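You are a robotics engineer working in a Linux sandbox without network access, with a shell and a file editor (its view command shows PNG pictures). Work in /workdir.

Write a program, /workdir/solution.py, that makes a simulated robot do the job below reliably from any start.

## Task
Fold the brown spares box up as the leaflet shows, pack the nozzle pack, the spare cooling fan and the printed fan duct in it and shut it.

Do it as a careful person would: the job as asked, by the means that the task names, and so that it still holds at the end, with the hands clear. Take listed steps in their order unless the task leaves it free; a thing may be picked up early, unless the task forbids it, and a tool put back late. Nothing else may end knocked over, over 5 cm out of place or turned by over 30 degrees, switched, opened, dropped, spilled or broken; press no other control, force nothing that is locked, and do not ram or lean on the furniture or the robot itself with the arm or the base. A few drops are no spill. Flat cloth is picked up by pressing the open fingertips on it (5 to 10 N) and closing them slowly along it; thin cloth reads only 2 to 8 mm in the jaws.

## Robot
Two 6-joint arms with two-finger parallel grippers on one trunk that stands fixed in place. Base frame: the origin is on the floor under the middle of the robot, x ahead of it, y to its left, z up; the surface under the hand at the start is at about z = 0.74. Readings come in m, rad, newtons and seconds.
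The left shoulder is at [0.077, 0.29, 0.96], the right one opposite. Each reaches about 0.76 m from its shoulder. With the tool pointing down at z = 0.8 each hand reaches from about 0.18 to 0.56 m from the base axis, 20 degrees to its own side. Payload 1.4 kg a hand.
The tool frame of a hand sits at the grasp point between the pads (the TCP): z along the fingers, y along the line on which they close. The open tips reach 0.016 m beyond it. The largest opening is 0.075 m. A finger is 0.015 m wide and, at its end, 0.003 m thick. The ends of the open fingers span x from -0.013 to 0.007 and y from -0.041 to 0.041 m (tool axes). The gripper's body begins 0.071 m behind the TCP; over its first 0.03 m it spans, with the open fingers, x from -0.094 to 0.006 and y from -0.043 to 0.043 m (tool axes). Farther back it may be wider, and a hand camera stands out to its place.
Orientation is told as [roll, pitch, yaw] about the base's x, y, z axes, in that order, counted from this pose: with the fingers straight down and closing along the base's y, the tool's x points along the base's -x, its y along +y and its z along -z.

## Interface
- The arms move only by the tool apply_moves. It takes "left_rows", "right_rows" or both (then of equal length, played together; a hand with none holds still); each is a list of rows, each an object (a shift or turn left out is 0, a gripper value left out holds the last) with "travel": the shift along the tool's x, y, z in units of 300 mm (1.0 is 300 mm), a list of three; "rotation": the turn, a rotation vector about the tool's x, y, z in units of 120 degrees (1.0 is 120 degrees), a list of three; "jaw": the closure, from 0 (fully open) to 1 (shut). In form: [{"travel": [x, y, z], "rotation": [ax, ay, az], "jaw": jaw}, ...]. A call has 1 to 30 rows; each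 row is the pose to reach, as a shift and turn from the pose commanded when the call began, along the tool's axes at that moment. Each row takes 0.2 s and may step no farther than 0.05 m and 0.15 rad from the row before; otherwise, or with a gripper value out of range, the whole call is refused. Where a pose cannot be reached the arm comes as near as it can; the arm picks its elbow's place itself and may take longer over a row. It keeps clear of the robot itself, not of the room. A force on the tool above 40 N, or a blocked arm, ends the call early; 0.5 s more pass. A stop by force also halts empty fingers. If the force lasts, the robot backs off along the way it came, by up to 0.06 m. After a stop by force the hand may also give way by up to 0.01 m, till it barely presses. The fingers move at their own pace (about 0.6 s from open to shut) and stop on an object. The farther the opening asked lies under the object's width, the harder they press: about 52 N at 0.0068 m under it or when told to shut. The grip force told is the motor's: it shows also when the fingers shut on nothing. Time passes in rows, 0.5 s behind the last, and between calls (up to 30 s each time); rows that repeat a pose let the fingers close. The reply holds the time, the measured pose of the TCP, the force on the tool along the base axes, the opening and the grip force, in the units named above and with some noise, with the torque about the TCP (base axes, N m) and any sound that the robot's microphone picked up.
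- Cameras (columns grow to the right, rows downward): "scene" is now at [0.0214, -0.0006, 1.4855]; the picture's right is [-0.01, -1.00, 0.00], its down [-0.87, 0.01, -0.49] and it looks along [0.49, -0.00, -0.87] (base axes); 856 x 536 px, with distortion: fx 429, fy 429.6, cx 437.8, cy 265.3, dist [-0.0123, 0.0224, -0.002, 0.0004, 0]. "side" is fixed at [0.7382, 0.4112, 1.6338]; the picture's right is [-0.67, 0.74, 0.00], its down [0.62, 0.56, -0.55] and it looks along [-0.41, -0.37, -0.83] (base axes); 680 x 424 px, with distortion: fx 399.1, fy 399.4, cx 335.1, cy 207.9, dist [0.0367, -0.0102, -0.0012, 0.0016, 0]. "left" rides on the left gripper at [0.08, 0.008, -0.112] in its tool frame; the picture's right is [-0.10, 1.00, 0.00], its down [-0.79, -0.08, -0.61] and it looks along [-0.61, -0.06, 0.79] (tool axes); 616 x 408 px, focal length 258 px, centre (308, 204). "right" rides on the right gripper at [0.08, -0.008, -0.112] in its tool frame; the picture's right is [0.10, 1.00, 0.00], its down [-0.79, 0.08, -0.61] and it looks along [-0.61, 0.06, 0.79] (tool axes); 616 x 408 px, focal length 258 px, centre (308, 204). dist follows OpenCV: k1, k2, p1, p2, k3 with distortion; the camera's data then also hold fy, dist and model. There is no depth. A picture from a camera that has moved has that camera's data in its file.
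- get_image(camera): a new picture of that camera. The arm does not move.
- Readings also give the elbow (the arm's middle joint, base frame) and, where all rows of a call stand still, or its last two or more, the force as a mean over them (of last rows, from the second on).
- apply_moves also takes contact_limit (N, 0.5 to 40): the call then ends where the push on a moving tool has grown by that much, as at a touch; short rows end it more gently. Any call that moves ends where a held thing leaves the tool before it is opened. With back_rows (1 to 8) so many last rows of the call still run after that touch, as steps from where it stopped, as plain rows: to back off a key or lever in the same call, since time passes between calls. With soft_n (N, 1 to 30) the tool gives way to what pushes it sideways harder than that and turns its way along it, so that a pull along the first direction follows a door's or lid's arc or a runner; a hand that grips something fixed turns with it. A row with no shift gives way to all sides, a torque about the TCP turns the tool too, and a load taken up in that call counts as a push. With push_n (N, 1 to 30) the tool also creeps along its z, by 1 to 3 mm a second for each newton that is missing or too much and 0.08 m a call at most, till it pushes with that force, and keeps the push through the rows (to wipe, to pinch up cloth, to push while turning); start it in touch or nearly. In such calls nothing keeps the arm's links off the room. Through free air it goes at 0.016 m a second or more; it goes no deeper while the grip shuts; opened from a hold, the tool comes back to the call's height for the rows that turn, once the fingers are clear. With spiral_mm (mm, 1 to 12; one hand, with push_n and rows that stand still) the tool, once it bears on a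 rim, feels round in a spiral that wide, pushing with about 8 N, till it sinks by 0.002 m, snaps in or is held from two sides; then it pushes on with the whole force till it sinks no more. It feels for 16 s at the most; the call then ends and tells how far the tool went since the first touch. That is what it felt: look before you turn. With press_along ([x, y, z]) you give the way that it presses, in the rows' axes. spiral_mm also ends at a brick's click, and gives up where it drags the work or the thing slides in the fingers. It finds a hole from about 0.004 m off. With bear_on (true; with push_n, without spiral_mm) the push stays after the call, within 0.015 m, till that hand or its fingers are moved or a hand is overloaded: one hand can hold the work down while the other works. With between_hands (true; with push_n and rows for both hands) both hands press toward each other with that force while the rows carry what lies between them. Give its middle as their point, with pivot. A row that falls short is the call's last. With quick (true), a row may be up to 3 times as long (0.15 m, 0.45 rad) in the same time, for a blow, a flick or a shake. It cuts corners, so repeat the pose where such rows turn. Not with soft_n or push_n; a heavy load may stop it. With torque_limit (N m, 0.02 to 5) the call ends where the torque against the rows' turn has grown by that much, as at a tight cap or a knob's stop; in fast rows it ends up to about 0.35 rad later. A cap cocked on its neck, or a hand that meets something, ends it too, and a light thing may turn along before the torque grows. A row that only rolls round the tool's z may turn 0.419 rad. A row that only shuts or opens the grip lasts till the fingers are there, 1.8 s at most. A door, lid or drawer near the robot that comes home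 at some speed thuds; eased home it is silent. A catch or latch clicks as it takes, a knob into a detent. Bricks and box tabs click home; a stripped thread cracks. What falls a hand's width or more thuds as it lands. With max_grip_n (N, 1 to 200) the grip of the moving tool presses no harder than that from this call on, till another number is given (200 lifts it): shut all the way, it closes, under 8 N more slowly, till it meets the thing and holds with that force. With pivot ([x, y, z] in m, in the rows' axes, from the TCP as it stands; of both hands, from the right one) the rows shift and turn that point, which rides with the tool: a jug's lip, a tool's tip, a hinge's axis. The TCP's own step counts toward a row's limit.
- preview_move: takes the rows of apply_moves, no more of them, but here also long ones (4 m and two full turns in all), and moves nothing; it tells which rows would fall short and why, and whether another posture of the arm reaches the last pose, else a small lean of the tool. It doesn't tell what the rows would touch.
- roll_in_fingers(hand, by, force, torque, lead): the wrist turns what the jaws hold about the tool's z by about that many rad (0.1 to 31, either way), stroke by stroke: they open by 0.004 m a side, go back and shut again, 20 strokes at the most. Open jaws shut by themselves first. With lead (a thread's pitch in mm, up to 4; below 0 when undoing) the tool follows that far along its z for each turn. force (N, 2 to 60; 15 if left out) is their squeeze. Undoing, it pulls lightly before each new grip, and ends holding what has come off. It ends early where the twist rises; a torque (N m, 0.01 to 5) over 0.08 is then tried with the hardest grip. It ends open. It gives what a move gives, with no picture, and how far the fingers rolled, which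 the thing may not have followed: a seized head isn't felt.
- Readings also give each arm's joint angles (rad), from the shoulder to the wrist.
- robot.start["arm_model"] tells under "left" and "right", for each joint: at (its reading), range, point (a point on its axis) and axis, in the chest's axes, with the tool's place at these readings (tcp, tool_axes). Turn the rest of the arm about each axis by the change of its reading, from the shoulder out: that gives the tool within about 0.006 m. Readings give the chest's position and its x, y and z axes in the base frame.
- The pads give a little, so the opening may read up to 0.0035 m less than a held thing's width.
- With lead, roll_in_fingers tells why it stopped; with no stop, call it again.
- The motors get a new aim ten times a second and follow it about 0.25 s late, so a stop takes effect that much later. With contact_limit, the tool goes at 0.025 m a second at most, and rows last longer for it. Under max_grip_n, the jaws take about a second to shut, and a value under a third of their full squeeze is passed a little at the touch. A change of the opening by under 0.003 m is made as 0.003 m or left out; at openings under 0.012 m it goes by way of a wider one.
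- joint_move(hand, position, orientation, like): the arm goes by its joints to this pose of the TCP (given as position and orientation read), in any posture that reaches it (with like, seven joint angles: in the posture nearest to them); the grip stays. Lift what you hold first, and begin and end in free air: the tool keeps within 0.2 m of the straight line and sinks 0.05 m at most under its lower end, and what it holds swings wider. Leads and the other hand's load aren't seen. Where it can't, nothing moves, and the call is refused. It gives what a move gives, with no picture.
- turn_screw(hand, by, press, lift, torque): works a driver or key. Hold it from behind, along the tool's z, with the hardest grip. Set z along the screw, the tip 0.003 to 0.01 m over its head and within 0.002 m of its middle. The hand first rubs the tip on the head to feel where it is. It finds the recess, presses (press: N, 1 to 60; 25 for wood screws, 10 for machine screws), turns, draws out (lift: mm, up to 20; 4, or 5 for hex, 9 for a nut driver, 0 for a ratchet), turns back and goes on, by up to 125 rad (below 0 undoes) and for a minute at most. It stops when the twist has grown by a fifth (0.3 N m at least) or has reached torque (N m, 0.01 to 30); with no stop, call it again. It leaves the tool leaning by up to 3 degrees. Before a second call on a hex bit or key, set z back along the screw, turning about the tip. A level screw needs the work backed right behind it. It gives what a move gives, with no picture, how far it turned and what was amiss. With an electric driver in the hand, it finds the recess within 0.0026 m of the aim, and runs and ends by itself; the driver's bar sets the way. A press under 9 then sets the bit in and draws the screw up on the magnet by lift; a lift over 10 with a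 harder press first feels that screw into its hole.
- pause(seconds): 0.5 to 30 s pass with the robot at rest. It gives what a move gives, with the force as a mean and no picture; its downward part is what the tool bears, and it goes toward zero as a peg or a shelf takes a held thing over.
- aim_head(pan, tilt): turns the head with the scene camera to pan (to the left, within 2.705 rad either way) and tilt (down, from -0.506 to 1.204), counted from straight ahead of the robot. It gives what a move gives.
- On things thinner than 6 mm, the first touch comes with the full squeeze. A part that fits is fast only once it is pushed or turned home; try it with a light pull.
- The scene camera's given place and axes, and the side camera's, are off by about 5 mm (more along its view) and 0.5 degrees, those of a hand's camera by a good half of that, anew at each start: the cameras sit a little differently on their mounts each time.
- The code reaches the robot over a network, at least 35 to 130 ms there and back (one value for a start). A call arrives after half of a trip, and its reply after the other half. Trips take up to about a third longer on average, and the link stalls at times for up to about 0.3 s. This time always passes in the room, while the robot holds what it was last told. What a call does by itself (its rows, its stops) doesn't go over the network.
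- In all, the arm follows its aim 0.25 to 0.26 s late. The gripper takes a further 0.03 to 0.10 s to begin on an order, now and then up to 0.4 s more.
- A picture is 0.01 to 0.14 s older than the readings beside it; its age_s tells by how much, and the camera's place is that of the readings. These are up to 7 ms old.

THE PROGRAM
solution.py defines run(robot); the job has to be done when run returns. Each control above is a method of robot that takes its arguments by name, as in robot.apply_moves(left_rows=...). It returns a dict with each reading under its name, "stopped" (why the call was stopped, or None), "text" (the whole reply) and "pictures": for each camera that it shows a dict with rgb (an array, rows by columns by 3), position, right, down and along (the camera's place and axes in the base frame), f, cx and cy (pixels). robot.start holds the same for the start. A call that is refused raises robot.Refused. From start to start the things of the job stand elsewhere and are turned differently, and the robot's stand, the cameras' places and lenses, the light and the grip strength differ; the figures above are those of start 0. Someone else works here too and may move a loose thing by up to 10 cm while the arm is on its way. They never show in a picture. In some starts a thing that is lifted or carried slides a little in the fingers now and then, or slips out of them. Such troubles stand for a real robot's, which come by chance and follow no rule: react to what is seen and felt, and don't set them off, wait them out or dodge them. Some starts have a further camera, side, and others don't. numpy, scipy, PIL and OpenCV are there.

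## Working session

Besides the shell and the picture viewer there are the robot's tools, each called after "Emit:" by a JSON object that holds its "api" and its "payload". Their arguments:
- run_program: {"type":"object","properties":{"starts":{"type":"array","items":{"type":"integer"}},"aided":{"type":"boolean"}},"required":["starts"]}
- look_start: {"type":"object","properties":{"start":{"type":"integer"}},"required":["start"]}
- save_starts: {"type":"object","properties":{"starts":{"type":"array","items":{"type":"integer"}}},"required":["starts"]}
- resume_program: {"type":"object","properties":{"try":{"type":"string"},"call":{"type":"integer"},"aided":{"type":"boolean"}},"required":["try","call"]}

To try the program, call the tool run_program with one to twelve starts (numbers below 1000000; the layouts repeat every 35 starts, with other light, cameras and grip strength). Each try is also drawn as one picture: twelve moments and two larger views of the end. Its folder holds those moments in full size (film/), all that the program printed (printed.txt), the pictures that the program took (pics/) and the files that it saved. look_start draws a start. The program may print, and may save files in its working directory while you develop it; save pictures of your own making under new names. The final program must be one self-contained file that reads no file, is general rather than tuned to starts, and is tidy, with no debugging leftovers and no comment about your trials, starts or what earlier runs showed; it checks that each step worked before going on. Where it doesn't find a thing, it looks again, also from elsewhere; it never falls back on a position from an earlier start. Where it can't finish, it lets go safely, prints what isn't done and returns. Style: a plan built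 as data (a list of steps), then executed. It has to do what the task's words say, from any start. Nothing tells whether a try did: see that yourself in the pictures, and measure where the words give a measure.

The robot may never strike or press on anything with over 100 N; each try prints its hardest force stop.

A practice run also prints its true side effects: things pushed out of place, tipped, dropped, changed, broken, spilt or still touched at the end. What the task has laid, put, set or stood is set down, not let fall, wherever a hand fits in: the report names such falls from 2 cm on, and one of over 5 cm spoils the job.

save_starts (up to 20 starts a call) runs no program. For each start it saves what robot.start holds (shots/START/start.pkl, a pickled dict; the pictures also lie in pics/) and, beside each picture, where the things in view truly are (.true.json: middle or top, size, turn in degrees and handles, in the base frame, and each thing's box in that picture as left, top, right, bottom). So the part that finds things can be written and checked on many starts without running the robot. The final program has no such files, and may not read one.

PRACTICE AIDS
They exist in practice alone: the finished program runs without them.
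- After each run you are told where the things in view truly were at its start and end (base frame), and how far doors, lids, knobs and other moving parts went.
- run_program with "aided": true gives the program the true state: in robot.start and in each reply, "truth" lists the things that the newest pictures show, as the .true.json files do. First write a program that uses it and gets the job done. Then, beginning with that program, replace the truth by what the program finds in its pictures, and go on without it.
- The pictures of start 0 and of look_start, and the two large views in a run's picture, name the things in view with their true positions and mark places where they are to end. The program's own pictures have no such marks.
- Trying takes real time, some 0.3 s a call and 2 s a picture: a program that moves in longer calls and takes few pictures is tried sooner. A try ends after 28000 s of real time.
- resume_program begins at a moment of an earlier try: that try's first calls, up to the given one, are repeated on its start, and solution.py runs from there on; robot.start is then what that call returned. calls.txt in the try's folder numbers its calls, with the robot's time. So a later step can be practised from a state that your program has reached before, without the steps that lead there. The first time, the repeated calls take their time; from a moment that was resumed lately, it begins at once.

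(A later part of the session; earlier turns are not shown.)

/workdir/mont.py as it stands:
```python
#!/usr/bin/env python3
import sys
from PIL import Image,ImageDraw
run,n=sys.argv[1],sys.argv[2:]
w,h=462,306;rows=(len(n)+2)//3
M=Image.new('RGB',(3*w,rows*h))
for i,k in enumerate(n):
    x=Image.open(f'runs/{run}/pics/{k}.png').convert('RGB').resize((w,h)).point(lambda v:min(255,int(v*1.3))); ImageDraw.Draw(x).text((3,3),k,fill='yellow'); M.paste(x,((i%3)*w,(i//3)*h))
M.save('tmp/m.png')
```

```bash
cd /workdir && ./ends.py 117; cat src/70_pack.py src/99_run.py
```

```text
# ---------------------------------------------------------------- packing

# Place on the box's floor (mm), and the yaws in the box that suit each spare.
BERTHS = {PACK: ((0, -19), (0, 180)), FAN: ((31, 35), (0, 90, 180, 270)), DUCT: ((-31, 35), (0, 90, 180, 270))}
HOLD = 12             # newtons with which a spare is gripped


def grip_on(name, foot, yaw, side, pitch, play=0.0, skew=0.0, short=0.0):
    """The fingertips at a spare's foot or short of it, closing along its y (side 0, 180) or its x (side 90, 270)."""
    width = np.ptp(SPARES[name], axis=0)[0 if side % 180 else 1]
    if name == DUCT and side % 180:
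        foot, width = foot + about(Z, yaw) @ (0, 0.014, 0), 0.028
    facing = about(Z, yaw + side + skew)
    return Pose(foot + facing @ (-short, 0, 0.006 * sin(-pitch)), facing @ about(Y, pitch) @ DOWN,
                min(width + play, OPEN))


def above(pose, height=0.06):
    return pose.changed(height * (Z - 0.4 * pose.R[:, 2]))


class Packer(Folder):
    """Puts the spares in the box."""

    def berths(self, name):
        """Where in the box a spare is to lie: at its own place, or the nearest one that is free."""
        wanted, yaws = BERTHS[name]
        outline = SPARES[name][SPARES[name][:, 2] == 0] * 1000
        rim = np.vstack([outline, (outline + np.roll(outline, 1, 0)) / 2, [[0, 0, 0]]])

        def cost(place):
            points = np.array([self.box.at(*point) for point in rim + (*place, 8)])
            room = min([0.007] + [block_distance(points, *self.room.blocks[other]).min() for other in self.stowed])
            return norm(np.subtract(place, wanted)) / 1000 - 20 * room

        length, width = outline.max(0)[:2]
        grid = product(np.linspace(length - 55, 55 - length, 9), np.linspace(width - 45, 35, 11))
        place = min([wanted, *grid], key=cost)
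        return [(self.box.at(*place, 1.4), self.box.yaw + yaw) for yaw in yaws]

    def halts(self, hand):
        """Free places within easy reach where a spare can be set down to be gripped anew."""
        shoulder, places = self.arms[hand].points[0], []
        for radius, bearing in product((0.42, 0.47, 0.37), range(-15, 46, 6)):
            foot = self.ground(shoulder + about(Z, bearing * -np.sign(shoulder[1])) @ X * radius)
            rim = foot + 0.045 * np.array([(cos(a), sin(a), 0.1) for a in range(0, 360, 45)])
            level = all(self.ground(point)[2] == foot[2] for point in rim) and rim[:, 0].min() > self.table_edge
            room = [block_distance(foot, *block) for key, block in self.room.blocks.items() if key != "board"]
            if level and min(self.box.distance(foot), *room) > 0.06:
                places += [(foot, bearing * -np.sign(shoulder[1]) + yaw) for yaw in range(0, 360, 90)]
        return places[:16]

    def best_setting(self, hand, name, side, pitch, places):
        """How well, where among places and at what pitch a spare gripped in this way can be set down."""
        def worth(way):
            pose = grip_on(name, *places[way[0]], side, way[1], 0.008)
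            ease = self.ease(hand, [above(pose, 0.07), pose.changed(0.006 * Z)], ())
            return min(ease, 0.2) + 1 - (way[1] - pitch) / 60 if ease else 0

        way = max(product(range(len(places)), (pitch, pitch + 12)), key=worth)
        return worth(way), *way

    def plan_move(self, hand, name, places, skews=(0,), short=0.0):
        """Side, pitch, skew and shortfall of the grip that takes a spare to one of the places most easily, or None."""
        ways = []
        for side, pitch, skew in product((0, 90, 180, 270), (-15, -30, -45, -52), skews):
            pose = grip_on(name, *self.spares[name], side, pitch, 0.024, skew, short)
            ease = self.ease(hand, [above(pose), pose.changed(0.006 * Z)], ())
            setting = ease and self.best_setting(hand, name, side, pitch, places)[0]
            if setting:
                narrow = name == DUCT and side % 180 > 0
                score = min(ease, 0.2) + setting + pitch / 400 - abs(skew) / 200 + 0.05 * narrow
                ways.append((score, side, pitch, skew, short))
        log('  move',name,fm(max(ways),1,3) if ways else None)
        return max(ways)[1:] if ways else None

    def sight(self, hand, name, near):
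        """Find a spare by the hand's camera, one in the box from high above; returns how much higher it seems."""
        inside = self.box.distance(near) < 0.01
        if inside:
            self.view(hand)
        camera = self.look(hand) if inside else self.picture(hand)
        if not self.find_spare(name, camera, near, 0.14, 0.001):
            raise Setback(f"the {name} is not where it should be")
        return 0.0 if inside else self.range_spare(name, camera)

    def take_spare(self, hand, name):
        """Grip a spare and lift it; returns whether it is gripped squarely."""
        for _ in range(4):
            self.room.blocks.pop(name, None)
            grip = self.plan_move(hand, name, self.berths(name))
            for short in (0.0, 0.008, 0.016, 0.03):
                grip = grip or self.plan_move(hand, name, self.halts(hand), (0, 20, -20), short)
            if not grip:
                raise Setback(f"the {hand} arm does not reach the {name}")
            (side, pitch, skew, short), (foot, yaw) = grip, self.spares[name]
            self.go(hand, above(grip_on(name, foot, yaw, side, pitch, 0.05, skew, short)))
            rise = self.sight(hand, name, foot)
            found, turned = self.spares[name]
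            turned = (turned - yaw + ALIKE[name] / 2) % ALIKE[name] - ALIKE[name] / 2
            if norm(found - foot) < (0.005 if short else 0.025) and abs(turned) < 20:
                break
        else:
            raise Setback(f"the {name} does not stay in one place")
        self.room.blocks.pop(name)
        pose = partial(grip_on, name, found + 0.7 * rise * Z, yaw + turned, side, pitch, skew=skew, short=short)
        wide = pose(0.026)
        self.follow(0.005, **{hand: [above(wide), above(wide, 0.03)] + [wide.changed(z * Z) for z in (0.004, -0.001)]})
        trace('down',self,hand)
        self.follow(0.003, HOLD, 0.02, **{hand: [pose(-0.008)] * 4})
        trace('shut',self,hand)
        if self.arms[hand].gap < pose(-0.014).gap:
            raise Setback(f"the fingers have missed the {name}")
        self.carrying = name, side, pitch
        self.follow(0.006, HOLD, OPEN, **{hand: [pose(-0.008).changed(0.015 * Z), above(pose(-0.008))]})
        trace('lifted',self,hand)
        return not (skew or short)

    def set_spare_down(self, hand, find_places):
        """Set the spare in the fingers down at one of the places that find_places gives, if the arm can."""
        (name, side, pitch), places = self.carrying, find_places()
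        worth, choice, pitch = self.best_setting(hand, name, side, pitch, places)
        if not worth:
            return False

        def pose(play):
            return grip_on(name, *places[choice], side, pitch, play)

        self.go(hand, above(pose(0), 0.07).changed(gap=0.0))
        if self.box.distance(pose(0).tip) < 0.01:
            self.room.laden = hand
            try:
                self.look(hand)
            finally:
                self.room.laden = None
            places = find_places()
        if self.arms[hand].gap < 0.012:
            raise Slipped(f"the {name} has left the fingers")
        there = pose(-0.008)
        clear = there.changed(-0.3 * max(0, (places[choice][0] - self.box.p) @ self.box.R[:, 1]) * self.box.R[:, 1])
        self.follow(0.005, HOLD, OPEN, **{hand: [above(clear, 0.065), clear.changed(0.025 * Z),
                                                 there.changed(0.006 * Z), there.changed(-0.002 * Z)]})
        trace('set',self,hand)
        loose, self.carrying = pose(0).changed(gap=min(self.arms[hand].gap + 0.01, OPEN)), None
        self.follow(0.002, **{hand: [loose] * 3})
        self.follow(0.005, **{hand: [above(loose, 0.02), above(loose, 0.07)]})
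        self.note_spare(name, *places[choice])
        trace('off',self,hand)
        return True

    def spot_of(self, foot):
        """The point of the box's floor (mm) that is nearest to a point in the room."""
        return np.r_[(foot - self.box.p) @ self.box.R[:, :2] * 1000, 1.4]

    def packed(self, name):
        """Whether a spare lies in the box, clear of where the wings and the flap will be."""
        foot, yaw = self.spares[name]
        corners = (SPARES[name] @ about(Z, yaw).T + foot - self.box.p) @ self.box.R
        if abs(corners[:, 0]).max() < 0.076 and corners[:, 1].min() > -0.057 and corners[:, 1].max() < 0.082:
            self.stowed[name] = self.spot_of(foot), yaw - self.box.yaw
        return name in self.stowed

    def nudge(self, hand, name):
        """Drag a spare that lies in the box toward its place, with the shut fingertips pressed on its top."""
        (foot, yaw), berth = self.spares[name], self.berths(name)[0][0]
        self.room.blocks.pop(name, None)
        self.park(OTHER[hand])
        self.pin(hand, [(*self.spot_of(foot)[:2], 1.4 + 1000 * SPARES[name][:, 2].max())], 4, (0, -15, 15))
        shift = np.clip((berth - foot) * (1, 1, 0), -0.02, 0.02)
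        self.follow(0.004, **{hand: self.goal[hand].changed(shift, force=2 * unit(shift) - 4 * Z)})
        trace('nudged',self,hand)
        self.unpin(hand)
        self.park(hand)
        self.note_spare(name, foot + shift, yaw)
        self.belief.loosen(0.006, 2)

    def carry(self, hand, name):
        """Take a spare to the box, or else to where it can be gripped better."""
        squarely = self.carrying or self.take_spare(hand, name)
        if not (squarely and self.set_spare_down(hand, partial(self.berths, name))
                or self.set_spare_down(hand, partial(self.halts, hand))):
            raise Setback(f"the {hand} arm finds no place for the {name}")

    def pack(self, hand, name):
        for attempt in range(5):
            spot = self.spot_of(self.spares[name][0])
            if self.carrying or (abs(spot[:2]) > (85, 68)).any():
                self.carry(hand, name)
            elif (spot[1] > BERTHS[name][0][1] - 20 or attempt > 2) and self.packed(name):
                return
            else:
                self.nudge(OTHER[hand], name)
            self.sight(hand, name, self.spares[name][0])
        if not self.packed(name):
            raise Setback(f"the {name} is not in the box")


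def run(robot):
    job = Job(robot)
    for done, step in enumerate(PLAN):
        if not carry_out(job, *step):
            job.give_up()
            print("Not done: " + "; ".join(label for label, *_ in PLAN[done:]))
            return
    print("The box is folded, packed and shut.")
```

View /workdir/tmp/ends.png

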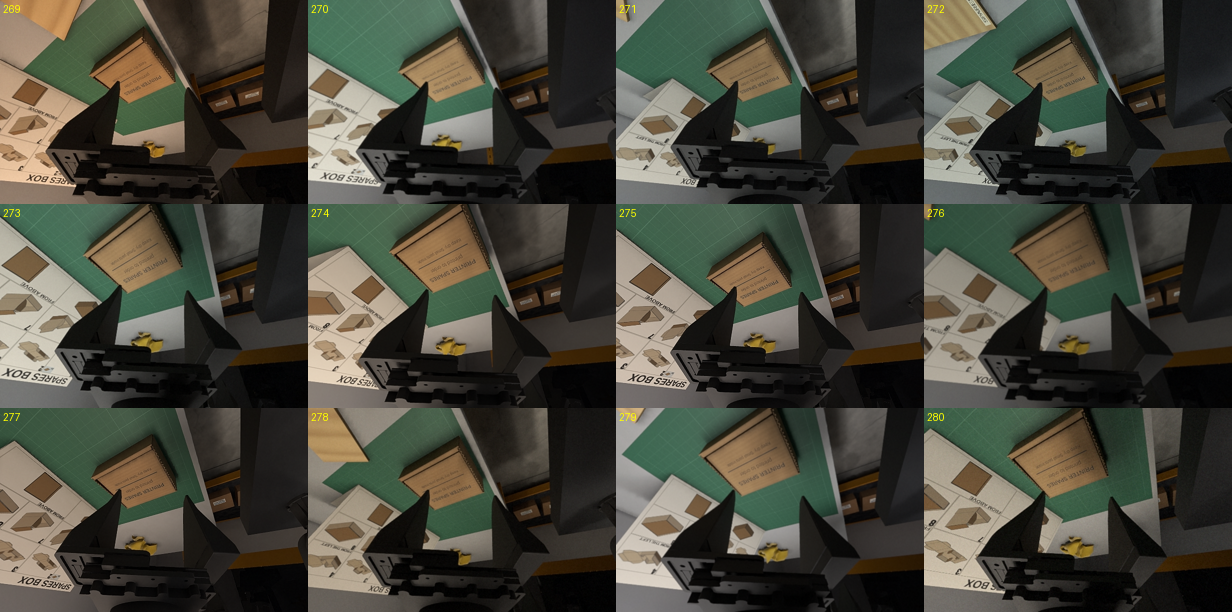

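View /workdir/runs/117_start272/film.png

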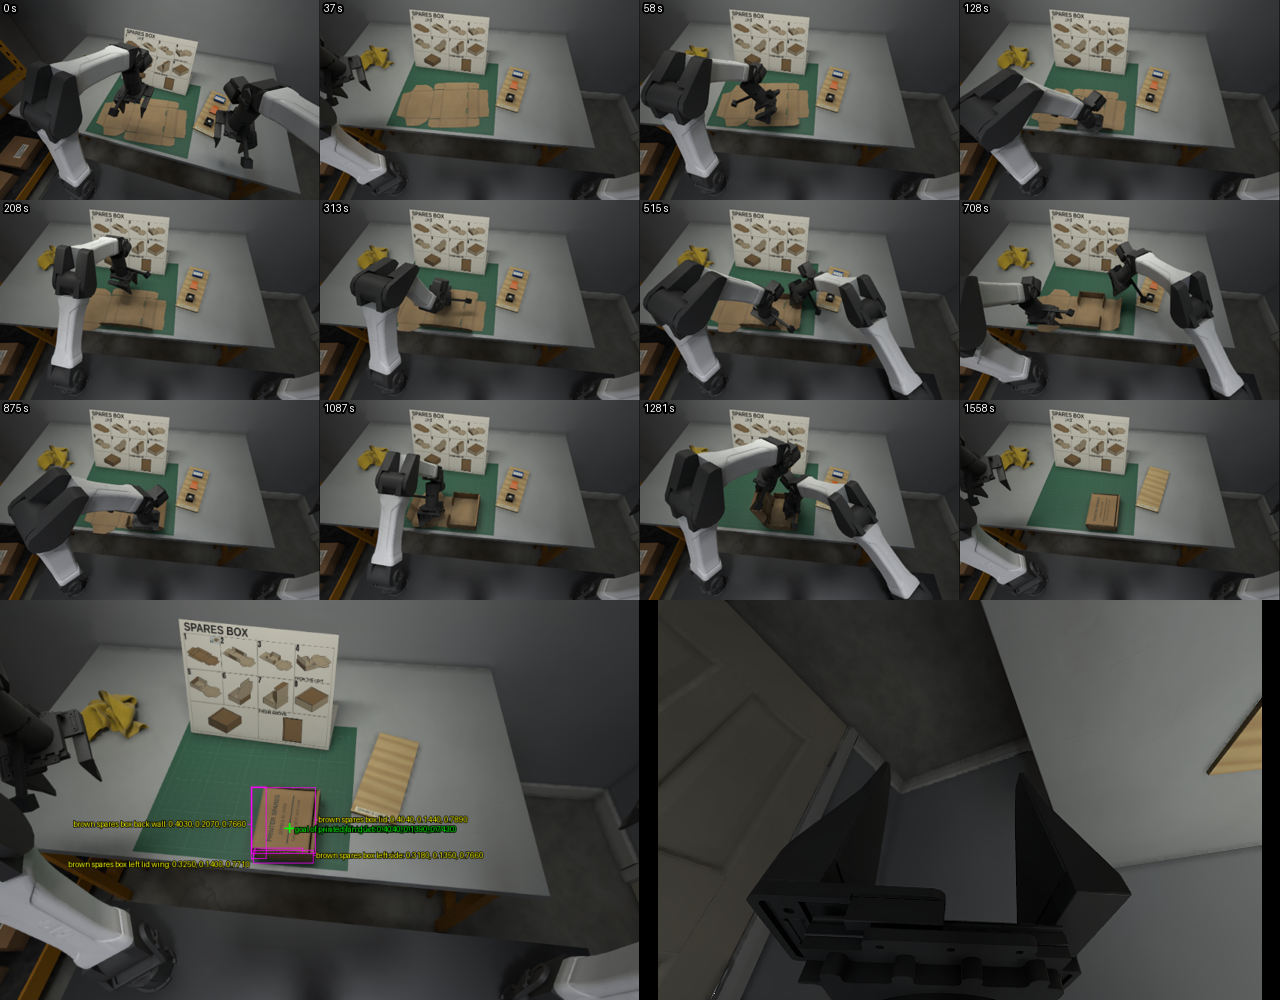

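```bash
cd /workdir && ls runs/117_start272/pics | grep right.png | tail -6 | sed 's/.png//' | xargs ./mont.py 117_start272
```

```text
(no output)
```

View /workdir/tmp/m.png

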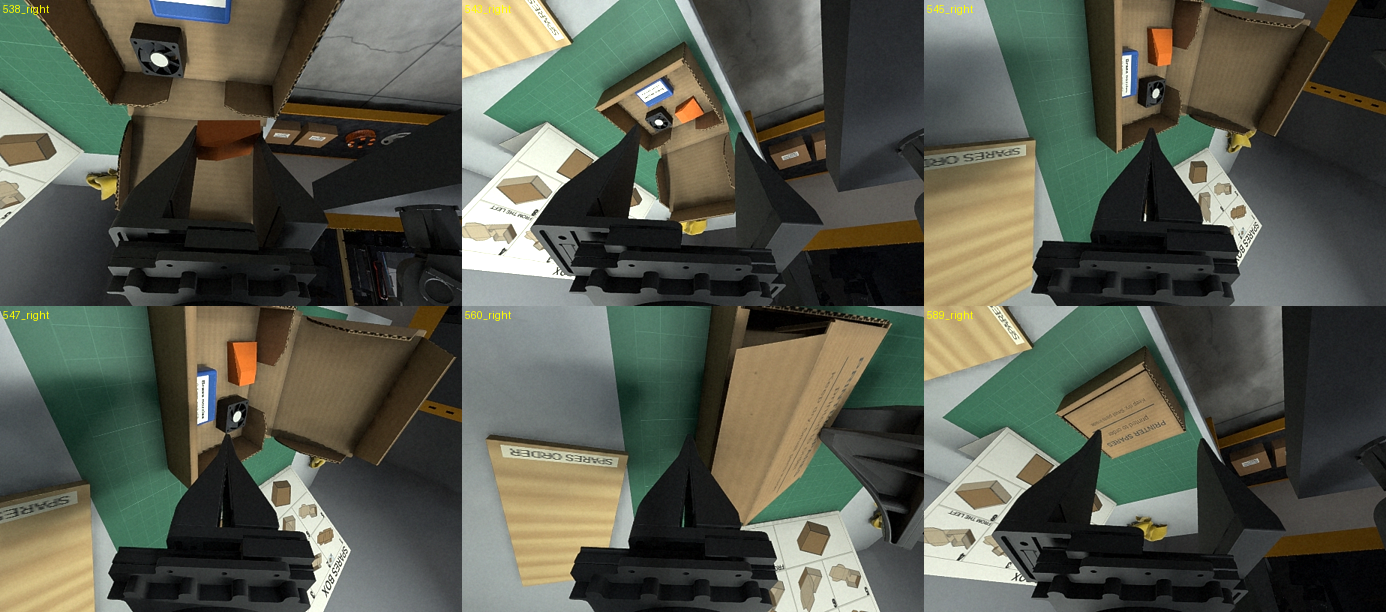

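Emit:
{"api": "run_program", "payload": {"starts": [281,282,283,284,285,286,287,288,289,290,291,292]}}

```text
start 281: the program ran to its end; ended at 2658 s after 855 calls; force stops 0; side effects: none; picture: runs/118_start281/film.png
truly, at the start (base frame, m): brown spares box middle [0.401, 0.177, 0.741], turned 36.0 degrees; nozzle pack middle [0.455, -0.187, 0.758], turned 83.0 degrees; brown spares box inside top [0.4, 0.178, 0.743], turned 36.0 degrees; spare cooling fan middle [0.624, -0.209, 0.759], turned 83.0 degrees; printed fan duct middle [0.539, -0.198, 0.759], turned 83.0 degrees; brown spares box left side middle [0.311, 0.112, 0.741], turned to 0.0 degrees (shut 90.0, open 0.0); brown spares box left back ear middle [0.256, 0.187, 0.741], turned to 0.0 degrees (shut 90.0, open 0.0); brown spares box left front ear middle [0.367, 0.035, 0.741], turned to -0.0 degrees (shut 90.0, open 0.0); brown spares box back wall middle [0.346, 0.253, 0.741], turned to -0.0 degrees (shut 90.0, open 0.0); brown spares box front wall middle [0.456, 0.101, 0.741], turned to -0.0 degrees (shut 90.0, open 0.0); brown spares box wall top middle [0.472, 0.079, 0.741], turned to -0.0 degrees (shut 90.0, open 0.0); brown spares box left lid wing middle [0.211, 0.268, 0.741], turned to 0.0 degrees (shut 90.0, open 0.0); brown spares box inner wall middle [0.488, 0.056, 0.741], turned to -0.0 degrees (shut 90.0, open 0.0); brown spares box lid middle [0.294, 0.324, 0.741], turned to -0.0 degrees (shut 90.0, open 0.0); brown spares box right side middle [0.491, 0.242, 0.741], turned to -0.0 degrees (shut 90.0, open 0.0); brown spares box right back ear middle [0.436, 0.318, 0.741], turned to 0.0 degrees (shut 90.0, open 0.0)
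truly, at the end (base frame, m): brown spares box middle [0.402, 0.137, 0.741], turned 2.0 degrees; nozzle pack middle [0.404, 0.141, 0.752], turned 179.0 degrees; brown spares box inside top [0.402, 0.139, 0.743], turned 2.0 degrees; spare cooling fan middle [0.453, -0.411, 0.75], turned -106.0 degrees; printed fan duct middle [0.543, -0.197, 0.759], turned 83.0 degrees; brown spares box lid flap middle [0.397, 0.28, 0.911], turned to 58.3 degrees (shut 90.0, open 0.0); brown spares box lid middle [0.398, 0.265, 0.836], turned to 18.4 degrees (shut 90.0, open 0.0); brown spares box left lid wing middle [0.32, 0.247, 0.846], turned to 100.5 degrees (shut 90.0, open 0.0); brown spares box right lid wing middle [0.477, 0.253, 0.847], turned to 100.0 degrees (shut 90.0, open 0.0); brown spares box back wall middle [0.399, 0.223, 0.76], turned to 47.7 degrees (shut 90.0, open 0.0); brown spares box left back ear middle [0.341, 0.2, 0.766], turned to 91.4 degrees (shut 90.0, open 0.0); brown spares box right back ear middle [0.459, 0.205, 0.766], turned to 90.9 degrees (shut 90.0, open 0.0); brown spares box left side middle [0.315, 0.134, 0.766], turned to 89.2 degrees (shut 90.0, open 0.0); spares order board middle [0.548, -0.197, 0.744], turned 83.0 degrees
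truly, parts that move: brown spares box left side turns from 90 (shut) to 0 (open) degrees: 0 at the start, 0 to 144.4 on the way, 89.2 at the end; brown spares box left back ear turns from 90 (shut) to 0 (open) degrees: 0 at the start, -18.7 to 154.9 on the way, 91.4 at the end; brown spares box left front ear turns from 90 (shut) to 0 (open) degrees: -0 at the start, -18.4 to 154.1 on the way, 89.6 at the end; brown spares box back wall turns from 90 (shut) to 0 (open) degrees: -0 at the start, -1.6 to 90.6 on the way, 47.7 at the end; brown spares box front wall turns from 90 (shut) to 0 (open) degrees: -0 at the start, -0.4 to 91.1 on the way, 89.4 at the end; brown spares box wall top turns from 90 (shut) to 0 (open) degrees: -0 at the start, -1.4 to 90.5 on the way, 88.9 at the end; brown spares box left lid wing turns from 90 (shut) to 0 (open) degrees: 0 at the start, 0 to 168.2 on the way, 100.5 at the end; brown spares box inner wall turns from 90 (shut) to 0 (open) degrees: -0 at the start, -0 to 154.9 on the way, 90.3 at the end
roll the front wall over till its tabs click: stopped in row 9 (right hand): the held thing left the tool; the commanded pose is now the measured one
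pack the cooling fan: the cooling fan is not in the box
pack the cooling fan: the cooling fan is not in the box
pack the cooling fan: the cooling fan is not in the box
pack the cooling fan: the cooling fan is not in the box
pack the cooling fan: the cooling fan is not in the box
pack the cooling fan: the cooling fan is not in the box
Not done: pack the cooling fan; pack the fan duct; shut the lid

start 282: the program ran to its end; ended at 1621 s after 544 calls; force stops 0; side effects: none; picture: runs/118_start282/film.png
truly, at the start (base frame, m): brown spares box middle [0.508, 0.158, 0.741], turned 13.0 degrees; nozzle pack middle [0.513, -0.148, 0.758], turned 64.0 degrees; brown spares box inside top [0.507, 0.16, 0.743], turned 13.0 degrees; spare cooling fan middle [0.665, -0.223, 0.759], turned 64.0 degrees; printed fan duct middle [0.589, -0.186, 0.759], turned 64.0 degrees; brown spares box left side middle [0.399, 0.134, 0.741], turned to -0.0 degrees (shut 90.0, open 0.0); brown spares box left back ear middle [0.379, 0.225, 0.741], turned to 0.0 degrees (shut 90.0, open 0.0); brown spares box left front ear middle [0.42, 0.041, 0.741], turned to -0.0 degrees (shut 90.0, open 0.0); brown spares box left lid wing middle [0.369, 0.317, 0.741], turned to 0.0 degrees (shut 90.0, open 0.0); brown spares box back wall middle [0.487, 0.25, 0.741], turned to -0.0 degrees (shut 90.0, open 0.0); brown spares box front wall middle [0.528, 0.067, 0.741], turned to -0.0 degrees (shut 90.0, open 0.0); brown spares box wall top middle [0.534, 0.039, 0.741], turned to -0.0 degrees (shut 90.0, open 0.0); brown spares box inner wall middle [0.54, 0.013, 0.741], turned to -0.0 degrees (shut 90.0, open 0.0); brown spares box lid middle [0.468, 0.336, 0.741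], turned to 0.0 degrees (shut 90.0, open 0.0); brown spares box right side middle [0.616, 0.182, 0.741], turned to -0.0 degrees (shut 90.0, open 0.0); brown spares box right back ear middle [0.596, 0.273, 0.741], turned to 0.0 degrees (shut 90.0, open 0.0)
truly, at the end (base frame, m): brown spares box middle [0.443, 0.137, 0.741], turned 2.0 degrees; nozzle pack middle [0.443, 0.112, 0.752], turned -178.0 degrees; brown spares box inside top [0.443, 0.139, 0.743], turned 2.0 degrees; spare cooling fan middle [0.475, 0.176, 0.753], turned -179.0 degrees; printed fan duct middle [0.409, 0.177, 0.753], turned -177.0 degrees; brown spares box left back ear middle [0.382, 0.201, 0.766], turned to 89.5 degrees (shut 90.0, open 0.0); brown spares box back wall middle [0.441, 0.207, 0.766], turned to 87.7 degrees (shut 90.0, open 0.0); brown spares box right back ear middle [0.5, 0.205, 0.766], turned to 89.4 degrees (shut 90.0, open 0.0); brown spares box left lid wing middle [0.364, 0.139, 0.769], turned to 99.5 degrees (shut 90.0, open 0.0); brown spares box lid middle [0.443, 0.144, 0.787], turned to 95.3 degrees (shut 90.0, open 0.0); brown spares box left side middle [0.357, 0.134, 0.766], turned to 89.8 degrees (shut 90.0, open 0.0)
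truly, parts that move: brown spares box left side turns from 90 (shut) to 0 (open) degrees: -0 at the start, -0 to 147.4 on the way, 89.8 at the end; brown spares box left back ear turns from 90 (shut) to 0 (open) degrees: 0 at the start, -30.6 to 154.6 on the way, 89.5 at the end; brown spares box left front ear turns from 90 (shut) to 0 (open) degrees: -0 at the start, -30.6 to 153.2 on the way, 89.6 at the end; brown spares box left lid wing turns from 90 (shut) to 0 (open) degrees: 0 at the start, 0 to 167.4 on the way, 99.5 at the end; brown spares box back wall turns from 90 (shut) to 0 (open) degrees: -0 at the start, -1.7 to 90.6 on the way, 87.7 at the end; brown spares box front wall turns from 90 (shut) to 0 (open) degrees: -0 at the start, -0.1 to 90.7 on the way, 89.4 at the end; brown spares box wall top turns from 90 (shut) to 0 (open) degrees: -0 at the start, -0 to 89.9 on the way, 87.9 at the end; brown spares box inner wall turns from 90 (shut) to 0 (open) degrees: -0 at the start, -0 to 154.8 on the way, 91.3 at the end
The box is folded, packed and shut.

start 283: the program ran to its end; ended at 1397 s after 498 calls; force stops 0; side effects: none; picture: runs/118_start283/film.png
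truly, at the start (base frame, m): brown spares box middle [0.449, 0.172, 0.741], turned 13.0 degrees; nozzle pack middle [0.397, -0.201, 0.758], turned 97.0 degrees; brown spares box inside top [0.448, 0.173, 0.743], turned 13.0 degrees; spare cooling fan middle [0.566, -0.18, 0.759], turned 97.0 degrees; printed fan duct middle [0.482, -0.191, 0.759], turned 97.0 degrees; brown spares box left front ear middle [0.361, 0.055, 0.741], turned to -0.0 degrees (shut 90.0, open 0.0); brown spares box left side middle [0.34, 0.147, 0.741], turned to -0.0 degrees (shut 90.0, open 0.0); brown spares box left back ear middle [0.32, 0.238, 0.741], turned to 0.0 degrees (shut 90.0, open 0.0); brown spares box front wall middle [0.469, 0.08, 0.741], turned to -0.0 degrees (shut 90.0, open 0.0); brown spares box wall top middle [0.475, 0.053, 0.741], turned to -0.0 degrees (shut 90.0, open 0.0); brown spares box inner wall middle [0.481, 0.026, 0.741], turned to -0.0 degrees (shut 90.0, open 0.0); brown spares box back wall middle [0.428, 0.263, 0.741], turned to -0.0 degrees (shut 90.0, open 0.0); brown spares box left lid wing middle [0.31, 0.33, 0.741], turned to 0.0 degrees (shut 90.0, open 0.0); brown spares box right front ear middle [0.578, 0.103, 0.741], turned to -0.0 degrees (shut 90.0, open 0.0); brown spares box right side middle [0.557, 0.196, 0.741], turned to -0.0 degrees (shut 90.0, open 0.0); brown spares box lid middle [0.409, 0.349, 0.741], turned to 0.0 degrees (shut 90.0, open 0.0)
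truly, at the end (base frame, m): brown spares box middle [0.395, 0.142, 0.741], turned 5.0 degrees; nozzle pack middle [0.398, 0.112, 0.752], turned -175.0 degrees; brown spares box inside top [0.395, 0.143, 0.743], turned 5.0 degrees; spare cooling fan middle [0.424, 0.176, 0.753], turned -173.0 degrees; printed fan duct middle [0.363, 0.172, 0.753], turned -174.0 degrees; brown spares box back wall middle [0.389, 0.211, 0.766], turned to 87.6 degrees (shut 90.0, open 0.0); brown spares box left back ear middle [0.33, 0.202, 0.766], turned to 89.4 degrees (shut 90.0, open 0.0); brown spares box right back ear middle [0.448, 0.213, 0.766], turned to 89.4 degrees (shut 90.0, open 0.0); brown spares box lid middle [0.395, 0.149, 0.788], turned to 94.2 degrees (shut 90.0, open 0.0); spares order board middle [0.498, -0.188, 0.744], turned 97.0 degrees; brown spares box left lid wing middle [0.316, 0.139, 0.77], turned to 100.2 degrees (shut 90.0, open 0.0); brown spares box left side middle [0.309, 0.133, 0.766], turned to 89.8 degrees (shut 90.0, open 0.0); brown spares box right lid wing middle [0.474, 0.154, 0.77], turned to 99.4 degrees (shut 90.0, open 0.0); brown spares box right side middle [0.482, 0.15, 0.766], turned to 89.8 degrees (shut 90.0, open 0.0)
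truly, parts that move: brown spares box left front ear turns from 90 (shut) to 0 (open) degrees: -0 at the start, -14.3 to 154.2 on the way, 89.6 at the end; brown spares box left side turns from 90 (shut) to 0 (open) degrees: -0 at the start, -0 to 143.1 on the way, 89.8 at the end; brown spares box left back ear turns from 90 (shut) to 0 (open) degrees: 0 at the start, -14.6 to 154.9 on the way, 89.4 at the end; brown spares box front wall turns from 90 (shut) to 0 (open) degrees: -0 at the start, -0.3 to 90.7 on the way, 89.4 at the end; brown spares box wall top turns from 90 (shut) to 0 (open) degrees: -0 at the start, -0.2 to 91.8 on the way, 89.4 at the end; brown spares box inner wall turns from 90 (shut) to 0 (open) degrees: -0 at the start, -0 to 154.8 on the way, 89.8 at the end; brown spares box back wall turns from 90 (shut) to 0 (open) degrees: -0 at the start, -1.2 to 90.6 on the way, 87.6 at the end; brown spares box left lid wing turns from 90 (shut) to 0 (open) degrees: 0 at the start, 0 to 168.9 on the way, 100.2 at the end
The box is folded, packed and shut.

start 284: the program ran to its end; ended at 1492 s after 494 calls; force stops 0; side effects: none; picture: runs/118_start284/film.png
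truly, at the start (base frame, m): brown spares box middle [0.504, 0.226, 0.741], turned 3.0 degrees; nozzle pack middle [0.531, -0.103, 0.758], turned -39.0 degrees; brown spares box inside top [0.504, 0.228, 0.743], turned 3.0 degrees; spare cooling fan middle [0.424, -0.236, 0.759], turned -39.0 degrees; printed fan duct middle [0.478, -0.169, 0.759], turned -39.0 degrees; brown spares box left front ear middle [0.399, 0.125, 0.741], turned to -0.0 degrees (shut 90.0, open 0.0); brown spares box left side middle [0.393, 0.22, 0.741], turned to -0.0 degrees (shut 90.0, open 0.0); brown spares box left back ear middle [0.388, 0.313, 0.741], turned to 0.0 degrees (shut 90.0, open 0.0); brown spares box front wall middle [0.51, 0.133, 0.741], turned to -0.0 degrees (shut 90.0, open 0.0); brown spares box wall top middle [0.511, 0.105, 0.741], turned to -0.0 degrees (shut 90.0, open 0.0); brown spares box inner wall middle [0.513, 0.078, 0.741], turned to -0.0 degrees (shut 90.0, open 0.0); brown spares box back wall middle [0.499, 0.32, 0.741], turned to -0.0 degrees (shut 90.0, open 0.0); brown spares box left lid wing middle [0.393, 0.406, 0.741], turned to 0.0 degrees (shut 90.0, open 0.0); spares order board middle [0.474, -0.173, 0.744], turned -39.0 degrees; brown spares box right front ear middle [0.62, 0.138, 0.741], turned to -0.0 degrees (shut 90.0, open 0.0); brown spares box right side middle [0.615, 0.233, 0.741], turned to -0.0 degrees (shut 90.0, open 0.0)
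truly, at the end (base frame, m): brown spares box middle [0.399, 0.138, 0.741], turned 2.0 degrees; nozzle pack middle [0.398, 0.133, 0.752], turned -2.0 degrees; brown spares box inside top [0.399, 0.14, 0.743], turned 2.0 degrees; spare cooling fan middle [0.433, 0.173, 0.753], turned 91.0 degrees; printed fan duct middle [0.369, 0.175, 0.753], turned 91.0 degrees; brown spares box left back ear middle [0.337, 0.202, 0.766], turned to 89.4 degrees (shut 90.0, open 0.0); brown spares box back wall middle [0.396, 0.208, 0.766], turned to 87.6 degrees (shut 90.0, open 0.0); brown spares box right back ear middle [0.455, 0.206, 0.766], turned to 89.4 degrees (shut 90.0, open 0.0); brown spares box lid middle [0.398, 0.145, 0.787], turned to 95.3 degrees (shut 90.0, open 0.0); brown spares box left lid wing middle [0.319, 0.14, 0.769], turned to 98.5 degrees (shut 90.0, open 0.0); brown spares box left side middle [0.312, 0.135, 0.766], turned to 89.8 degrees (shut 90.0, open 0.0); spares order board middle [0.475, -0.173, 0.744], turned -39.0 degrees; brown spares box right lid wing middle [0.478, 0.146, 0.769], turned to 98.6 degrees (shut 90.0, open 0.0)
truly, parts that move: brown spares box left front ear turns from 90 (shut) to 0 (open) degrees: -0 at the start, -17.4 to 154.1 on the way, 89.6 at the end; brown spares box left side turns from 90 (shut) to 0 (open) degrees: -0 at the start, -0 to 144.1 on the way, 89.8 at the end; brown spares box left back ear turns from 90 (shut) to 0 (open) degrees: 0 at the start, -17.7 to 154.8 on the way, 89.4 at the end; brown spares box front wall turns from 90 (shut) to 0 (open) degrees: -0 at the start, -0.2 to 90.7 on the way, 89.4 at the end; brown spares box wall top turns from 90 (shut) to 0 (open) degrees: -0 at the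 start, -0.2 to 90.9 on the way, 89 at the end; brown spares box inner wall turns from 90 (shut) to 0 (open) degrees: -0 at the start, -0 to 154.8 on the way, 90.2 at the end; brown spares box back wall turns from 90 (shut) to 0 (open) degrees: -0 at the start, -0.9 to 90.6 on the way, 87.6 at the end; brown spares box left lid wing turns from 90 (shut) to 0 (open) degrees: 0 at the start, 0 to 166.4 on the way, 98.5 at the end
The box is folded, packed and shut.

start 285: the program ran to its end; ended at 1420 s after 496 calls; force stops 0; side effects: none; picture: runs/118_start285/film.png
truly, at the start (base frame, m): brown spares box middle [0.444, 0.228, 0.741], turned 25.0 degrees; nozzle pack middle [0.614, -0.171, 0.758], turned -78.0 degrees; brown spares box inside top [0.443, 0.23, 0.743], turned 25.0 degrees; spare cooling fan middle [0.447, -0.205, 0.759], turned -78.0 degrees; printed fan duct middle [0.53, -0.188, 0.759], turned -78.0 degrees; brown spares box left side middle [0.343, 0.181, 0.741], turned to 0.0 degrees (shut 90.0, open 0.0); brown spares box left back ear middle [0.304, 0.266, 0.741], turned to 0.0 degrees (shut 90.0, open 0.0); brown spares box left front ear middle [0.383, 0.095, 0.741], turned to -0.0 degrees (shut 90.0, open 0.0); brown spares box back wall middle [0.404, 0.313, 0.741], turned to -0.0 degrees (shut 90.0, open 0.0); brown spares box front wall middle [0.483, 0.143, 0.741], turned to -0.0 degrees (shut 90.0, open 0.0); brown spares box left lid wing middle [0.275, 0.354, 0.741], turned to 0.0 degrees (shut 90.0, open 0.0); brown spares box wall top middle [0.495, 0.118, 0.741], turned to -0.0 degrees (shut 90.0, open 0.0); brown spares box lid middle [0.367, 0.394, 0.741], turned to -0.0 degrees (shut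 90.0, open 0.0); brown spares box inner wall middle [0.506, 0.093, 0.741], turned to -0.0 degrees (shut 90.0, open 0.0); brown spares box right side middle [0.545, 0.275, 0.741], turned to -0.0 degrees (shut 90.0, open 0.0); brown spares box right back ear middle [0.505, 0.359, 0.741], turned to 0.0 degrees (shut 90.0, open 0.0)
truly, at the end (base frame, m): brown spares box middle [0.396, 0.137, 0.741], turned 1.0 degrees; nozzle pack middle [0.396, 0.106, 0.752], turned 0.0 degrees; brown spares box inside top [0.396, 0.139, 0.743], turned 1.0 degrees; spare cooling fan middle [0.427, 0.171, 0.753], turned 3.0 degrees; brown spares box left back ear middle [0.335, 0.202, 0.766], turned to 89.4 degrees (shut 90.0, open 0.0); brown spares box back wall middle [0.394, 0.207, 0.766], turned to 87.7 degrees (shut 90.0, open 0.0); brown spares box right back ear middle [0.454, 0.205, 0.766], turned to 89.4 degrees (shut 90.0, open 0.0); brown spares box lid middle [0.396, 0.144, 0.787], turned to 95.3 degrees (shut 90.0, open 0.0); brown spares box left lid wing middle [0.316, 0.14, 0.769], turned to 97.8 degrees (shut 90.0, open 0.0); brown spares box left side middle [0.309, 0.135, 0.766], turned to 89.8 degrees (shut 90.0, open 0.0); brown spares box right lid wing middle [0.475, 0.144, 0.769], turned to 99.4 degrees (shut 90.0, open 0.0); spares order board middle [0.526, -0.189, 0.744], turned -79.0 degrees; brown spares box right side middle [0.483, 0.139, 0.766], turned to 89.8 degrees (shut 90.0, open 0.0)
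truly, parts that move: brown spares box left side turns from 90 (shut) to 0 (open) degrees: 0 at the start, 0 to 141.1 on the way, 89.8 at the end; brown spares box left back ear turns from 90 (shut) to 0 (open) degrees: 0 at the start, -14.1 to 154.1 on the way, 89.4 at the end; brown spares box left front ear turns from 90 (shut) to 0 (open) degrees: -0 at the start, -14.2 to 154.7 on the way, 89.6 at the end; brown spares box back wall turns from 90 (shut) to 0 (open) degrees: -0 at the start, -0.9 to 90.6 on the way, 87.7 at the end; brown spares box front wall turns from 90 (shut) to 0 (open) degrees: -0 at the start, -0.5 to 91 on the way, 89.4 at the end; brown spares box left lid wing turns from 90 (shut) to 0 (open) degrees: 0 at the start, 0 to 164.7 on the way, 97.8 at the end; brown spares box wall top turns from 90 (shut) to 0 (open) degrees: -0 at the start, -1 to 90.4 on the way, 88.2 at the end; brown spares box lid turns from 90 (shut) to 0 (open) degrees: -0 at the start, -0.1 to 95.4 on the way, 95.3 at the end
The box is folded, packed and shut.

start 286: the program ran to its end; ended at 1625 s after 544 calls; force stops 0; side effects: none; picture: runs/118_start286/film.png
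truly, at the start (base frame, m): brown spares box middle [0.509, 0.134, 0.741], turned 7.0 degrees; nozzle pack middle [0.643, -0.327, 0.758], turned 151.0 degrees; brown spares box inside top [0.509, 0.135, 0.743], turned 7.0 degrees; spare cooling fan middle [0.726, -0.178, 0.759], turned 151.0 degrees; printed fan duct middle [0.684, -0.253, 0.759], turned 151.0 degrees; brown spares box left front ear middle [0.411, 0.026, 0.741], turned to -0.0 degrees (shut 90.0, open 0.0); brown spares box left side middle [0.399, 0.12, 0.741], turned to -0.0 degrees (shut 90.0, open 0.0); brown spares box left back ear middle [0.388, 0.213, 0.741], turned to 0.0 degrees (shut 90.0, open 0.0); brown spares box front wall middle [0.521, 0.041, 0.741], turned to -0.0 degrees (shut 90.0, open 0.0); brown spares box wall top middle [0.524, 0.013, 0.741], turned to -0.0 degrees (shut 90.0, open 0.0); brown spares box inner wall middle [0.528, -0.014, 0.741], turned to 0.0 degrees (shut 90.0, open 0.0); brown spares box left lid wing middle [0.387, 0.305, 0.741], turned to 0.0 degrees (shut 90.0, open 0.0); brown spares box back wall middle [0.498, 0.227, 0.741], turned to -0.0 degrees (shut 90.0, open 0.0); brown spares box lid middle [0.487, 0.315, 0.741], turned to -0.0 degrees (shut 90.0, open 0.0); brown spares box right front ear middle [0.631, 0.053, 0.741], turned to -0.0 degrees (shut 90.0, open 0.0); brown spares box right side middle [0.62, 0.147, 0.741], turned to -0.0 degrees (shut 90.0, open 0.0)
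truly, at the end (base frame, m): brown spares box middle [0.453, 0.142, 0.741], turned 1.0 degrees; nozzle pack middle [0.444, 0.122, 0.752], turned -179.0 degrees; brown spares box inside top [0.453, 0.144, 0.743], turned 1.0 degrees; spare cooling fan middle [0.484, 0.182, 0.753], turned -89.0 degrees; printed fan duct middle [0.423, 0.179, 0.753], turned -91.0 degrees; brown spares box left back ear middle [0.392, 0.207, 0.766], turned to 89.5 degrees (shut 90.0, open 0.0); brown spares box back wall middle [0.451, 0.212, 0.766], turned to 87.7 degrees (shut 90.0, open 0.0); brown spares box right back ear middle [0.51, 0.209, 0.766], turned to 89.4 degrees (shut 90.0, open 0.0); brown spares box left lid wing middle [0.374, 0.145, 0.769], turned to 98.9 degrees (shut 90.0, open 0.0); brown spares box lid middle [0.453, 0.149, 0.787], turned to 95.3 degrees (shut 90.0, open 0.0); brown spares box left side middle [0.366, 0.14, 0.766], turned to 89.8 degrees (shut 90.0, open 0.0)
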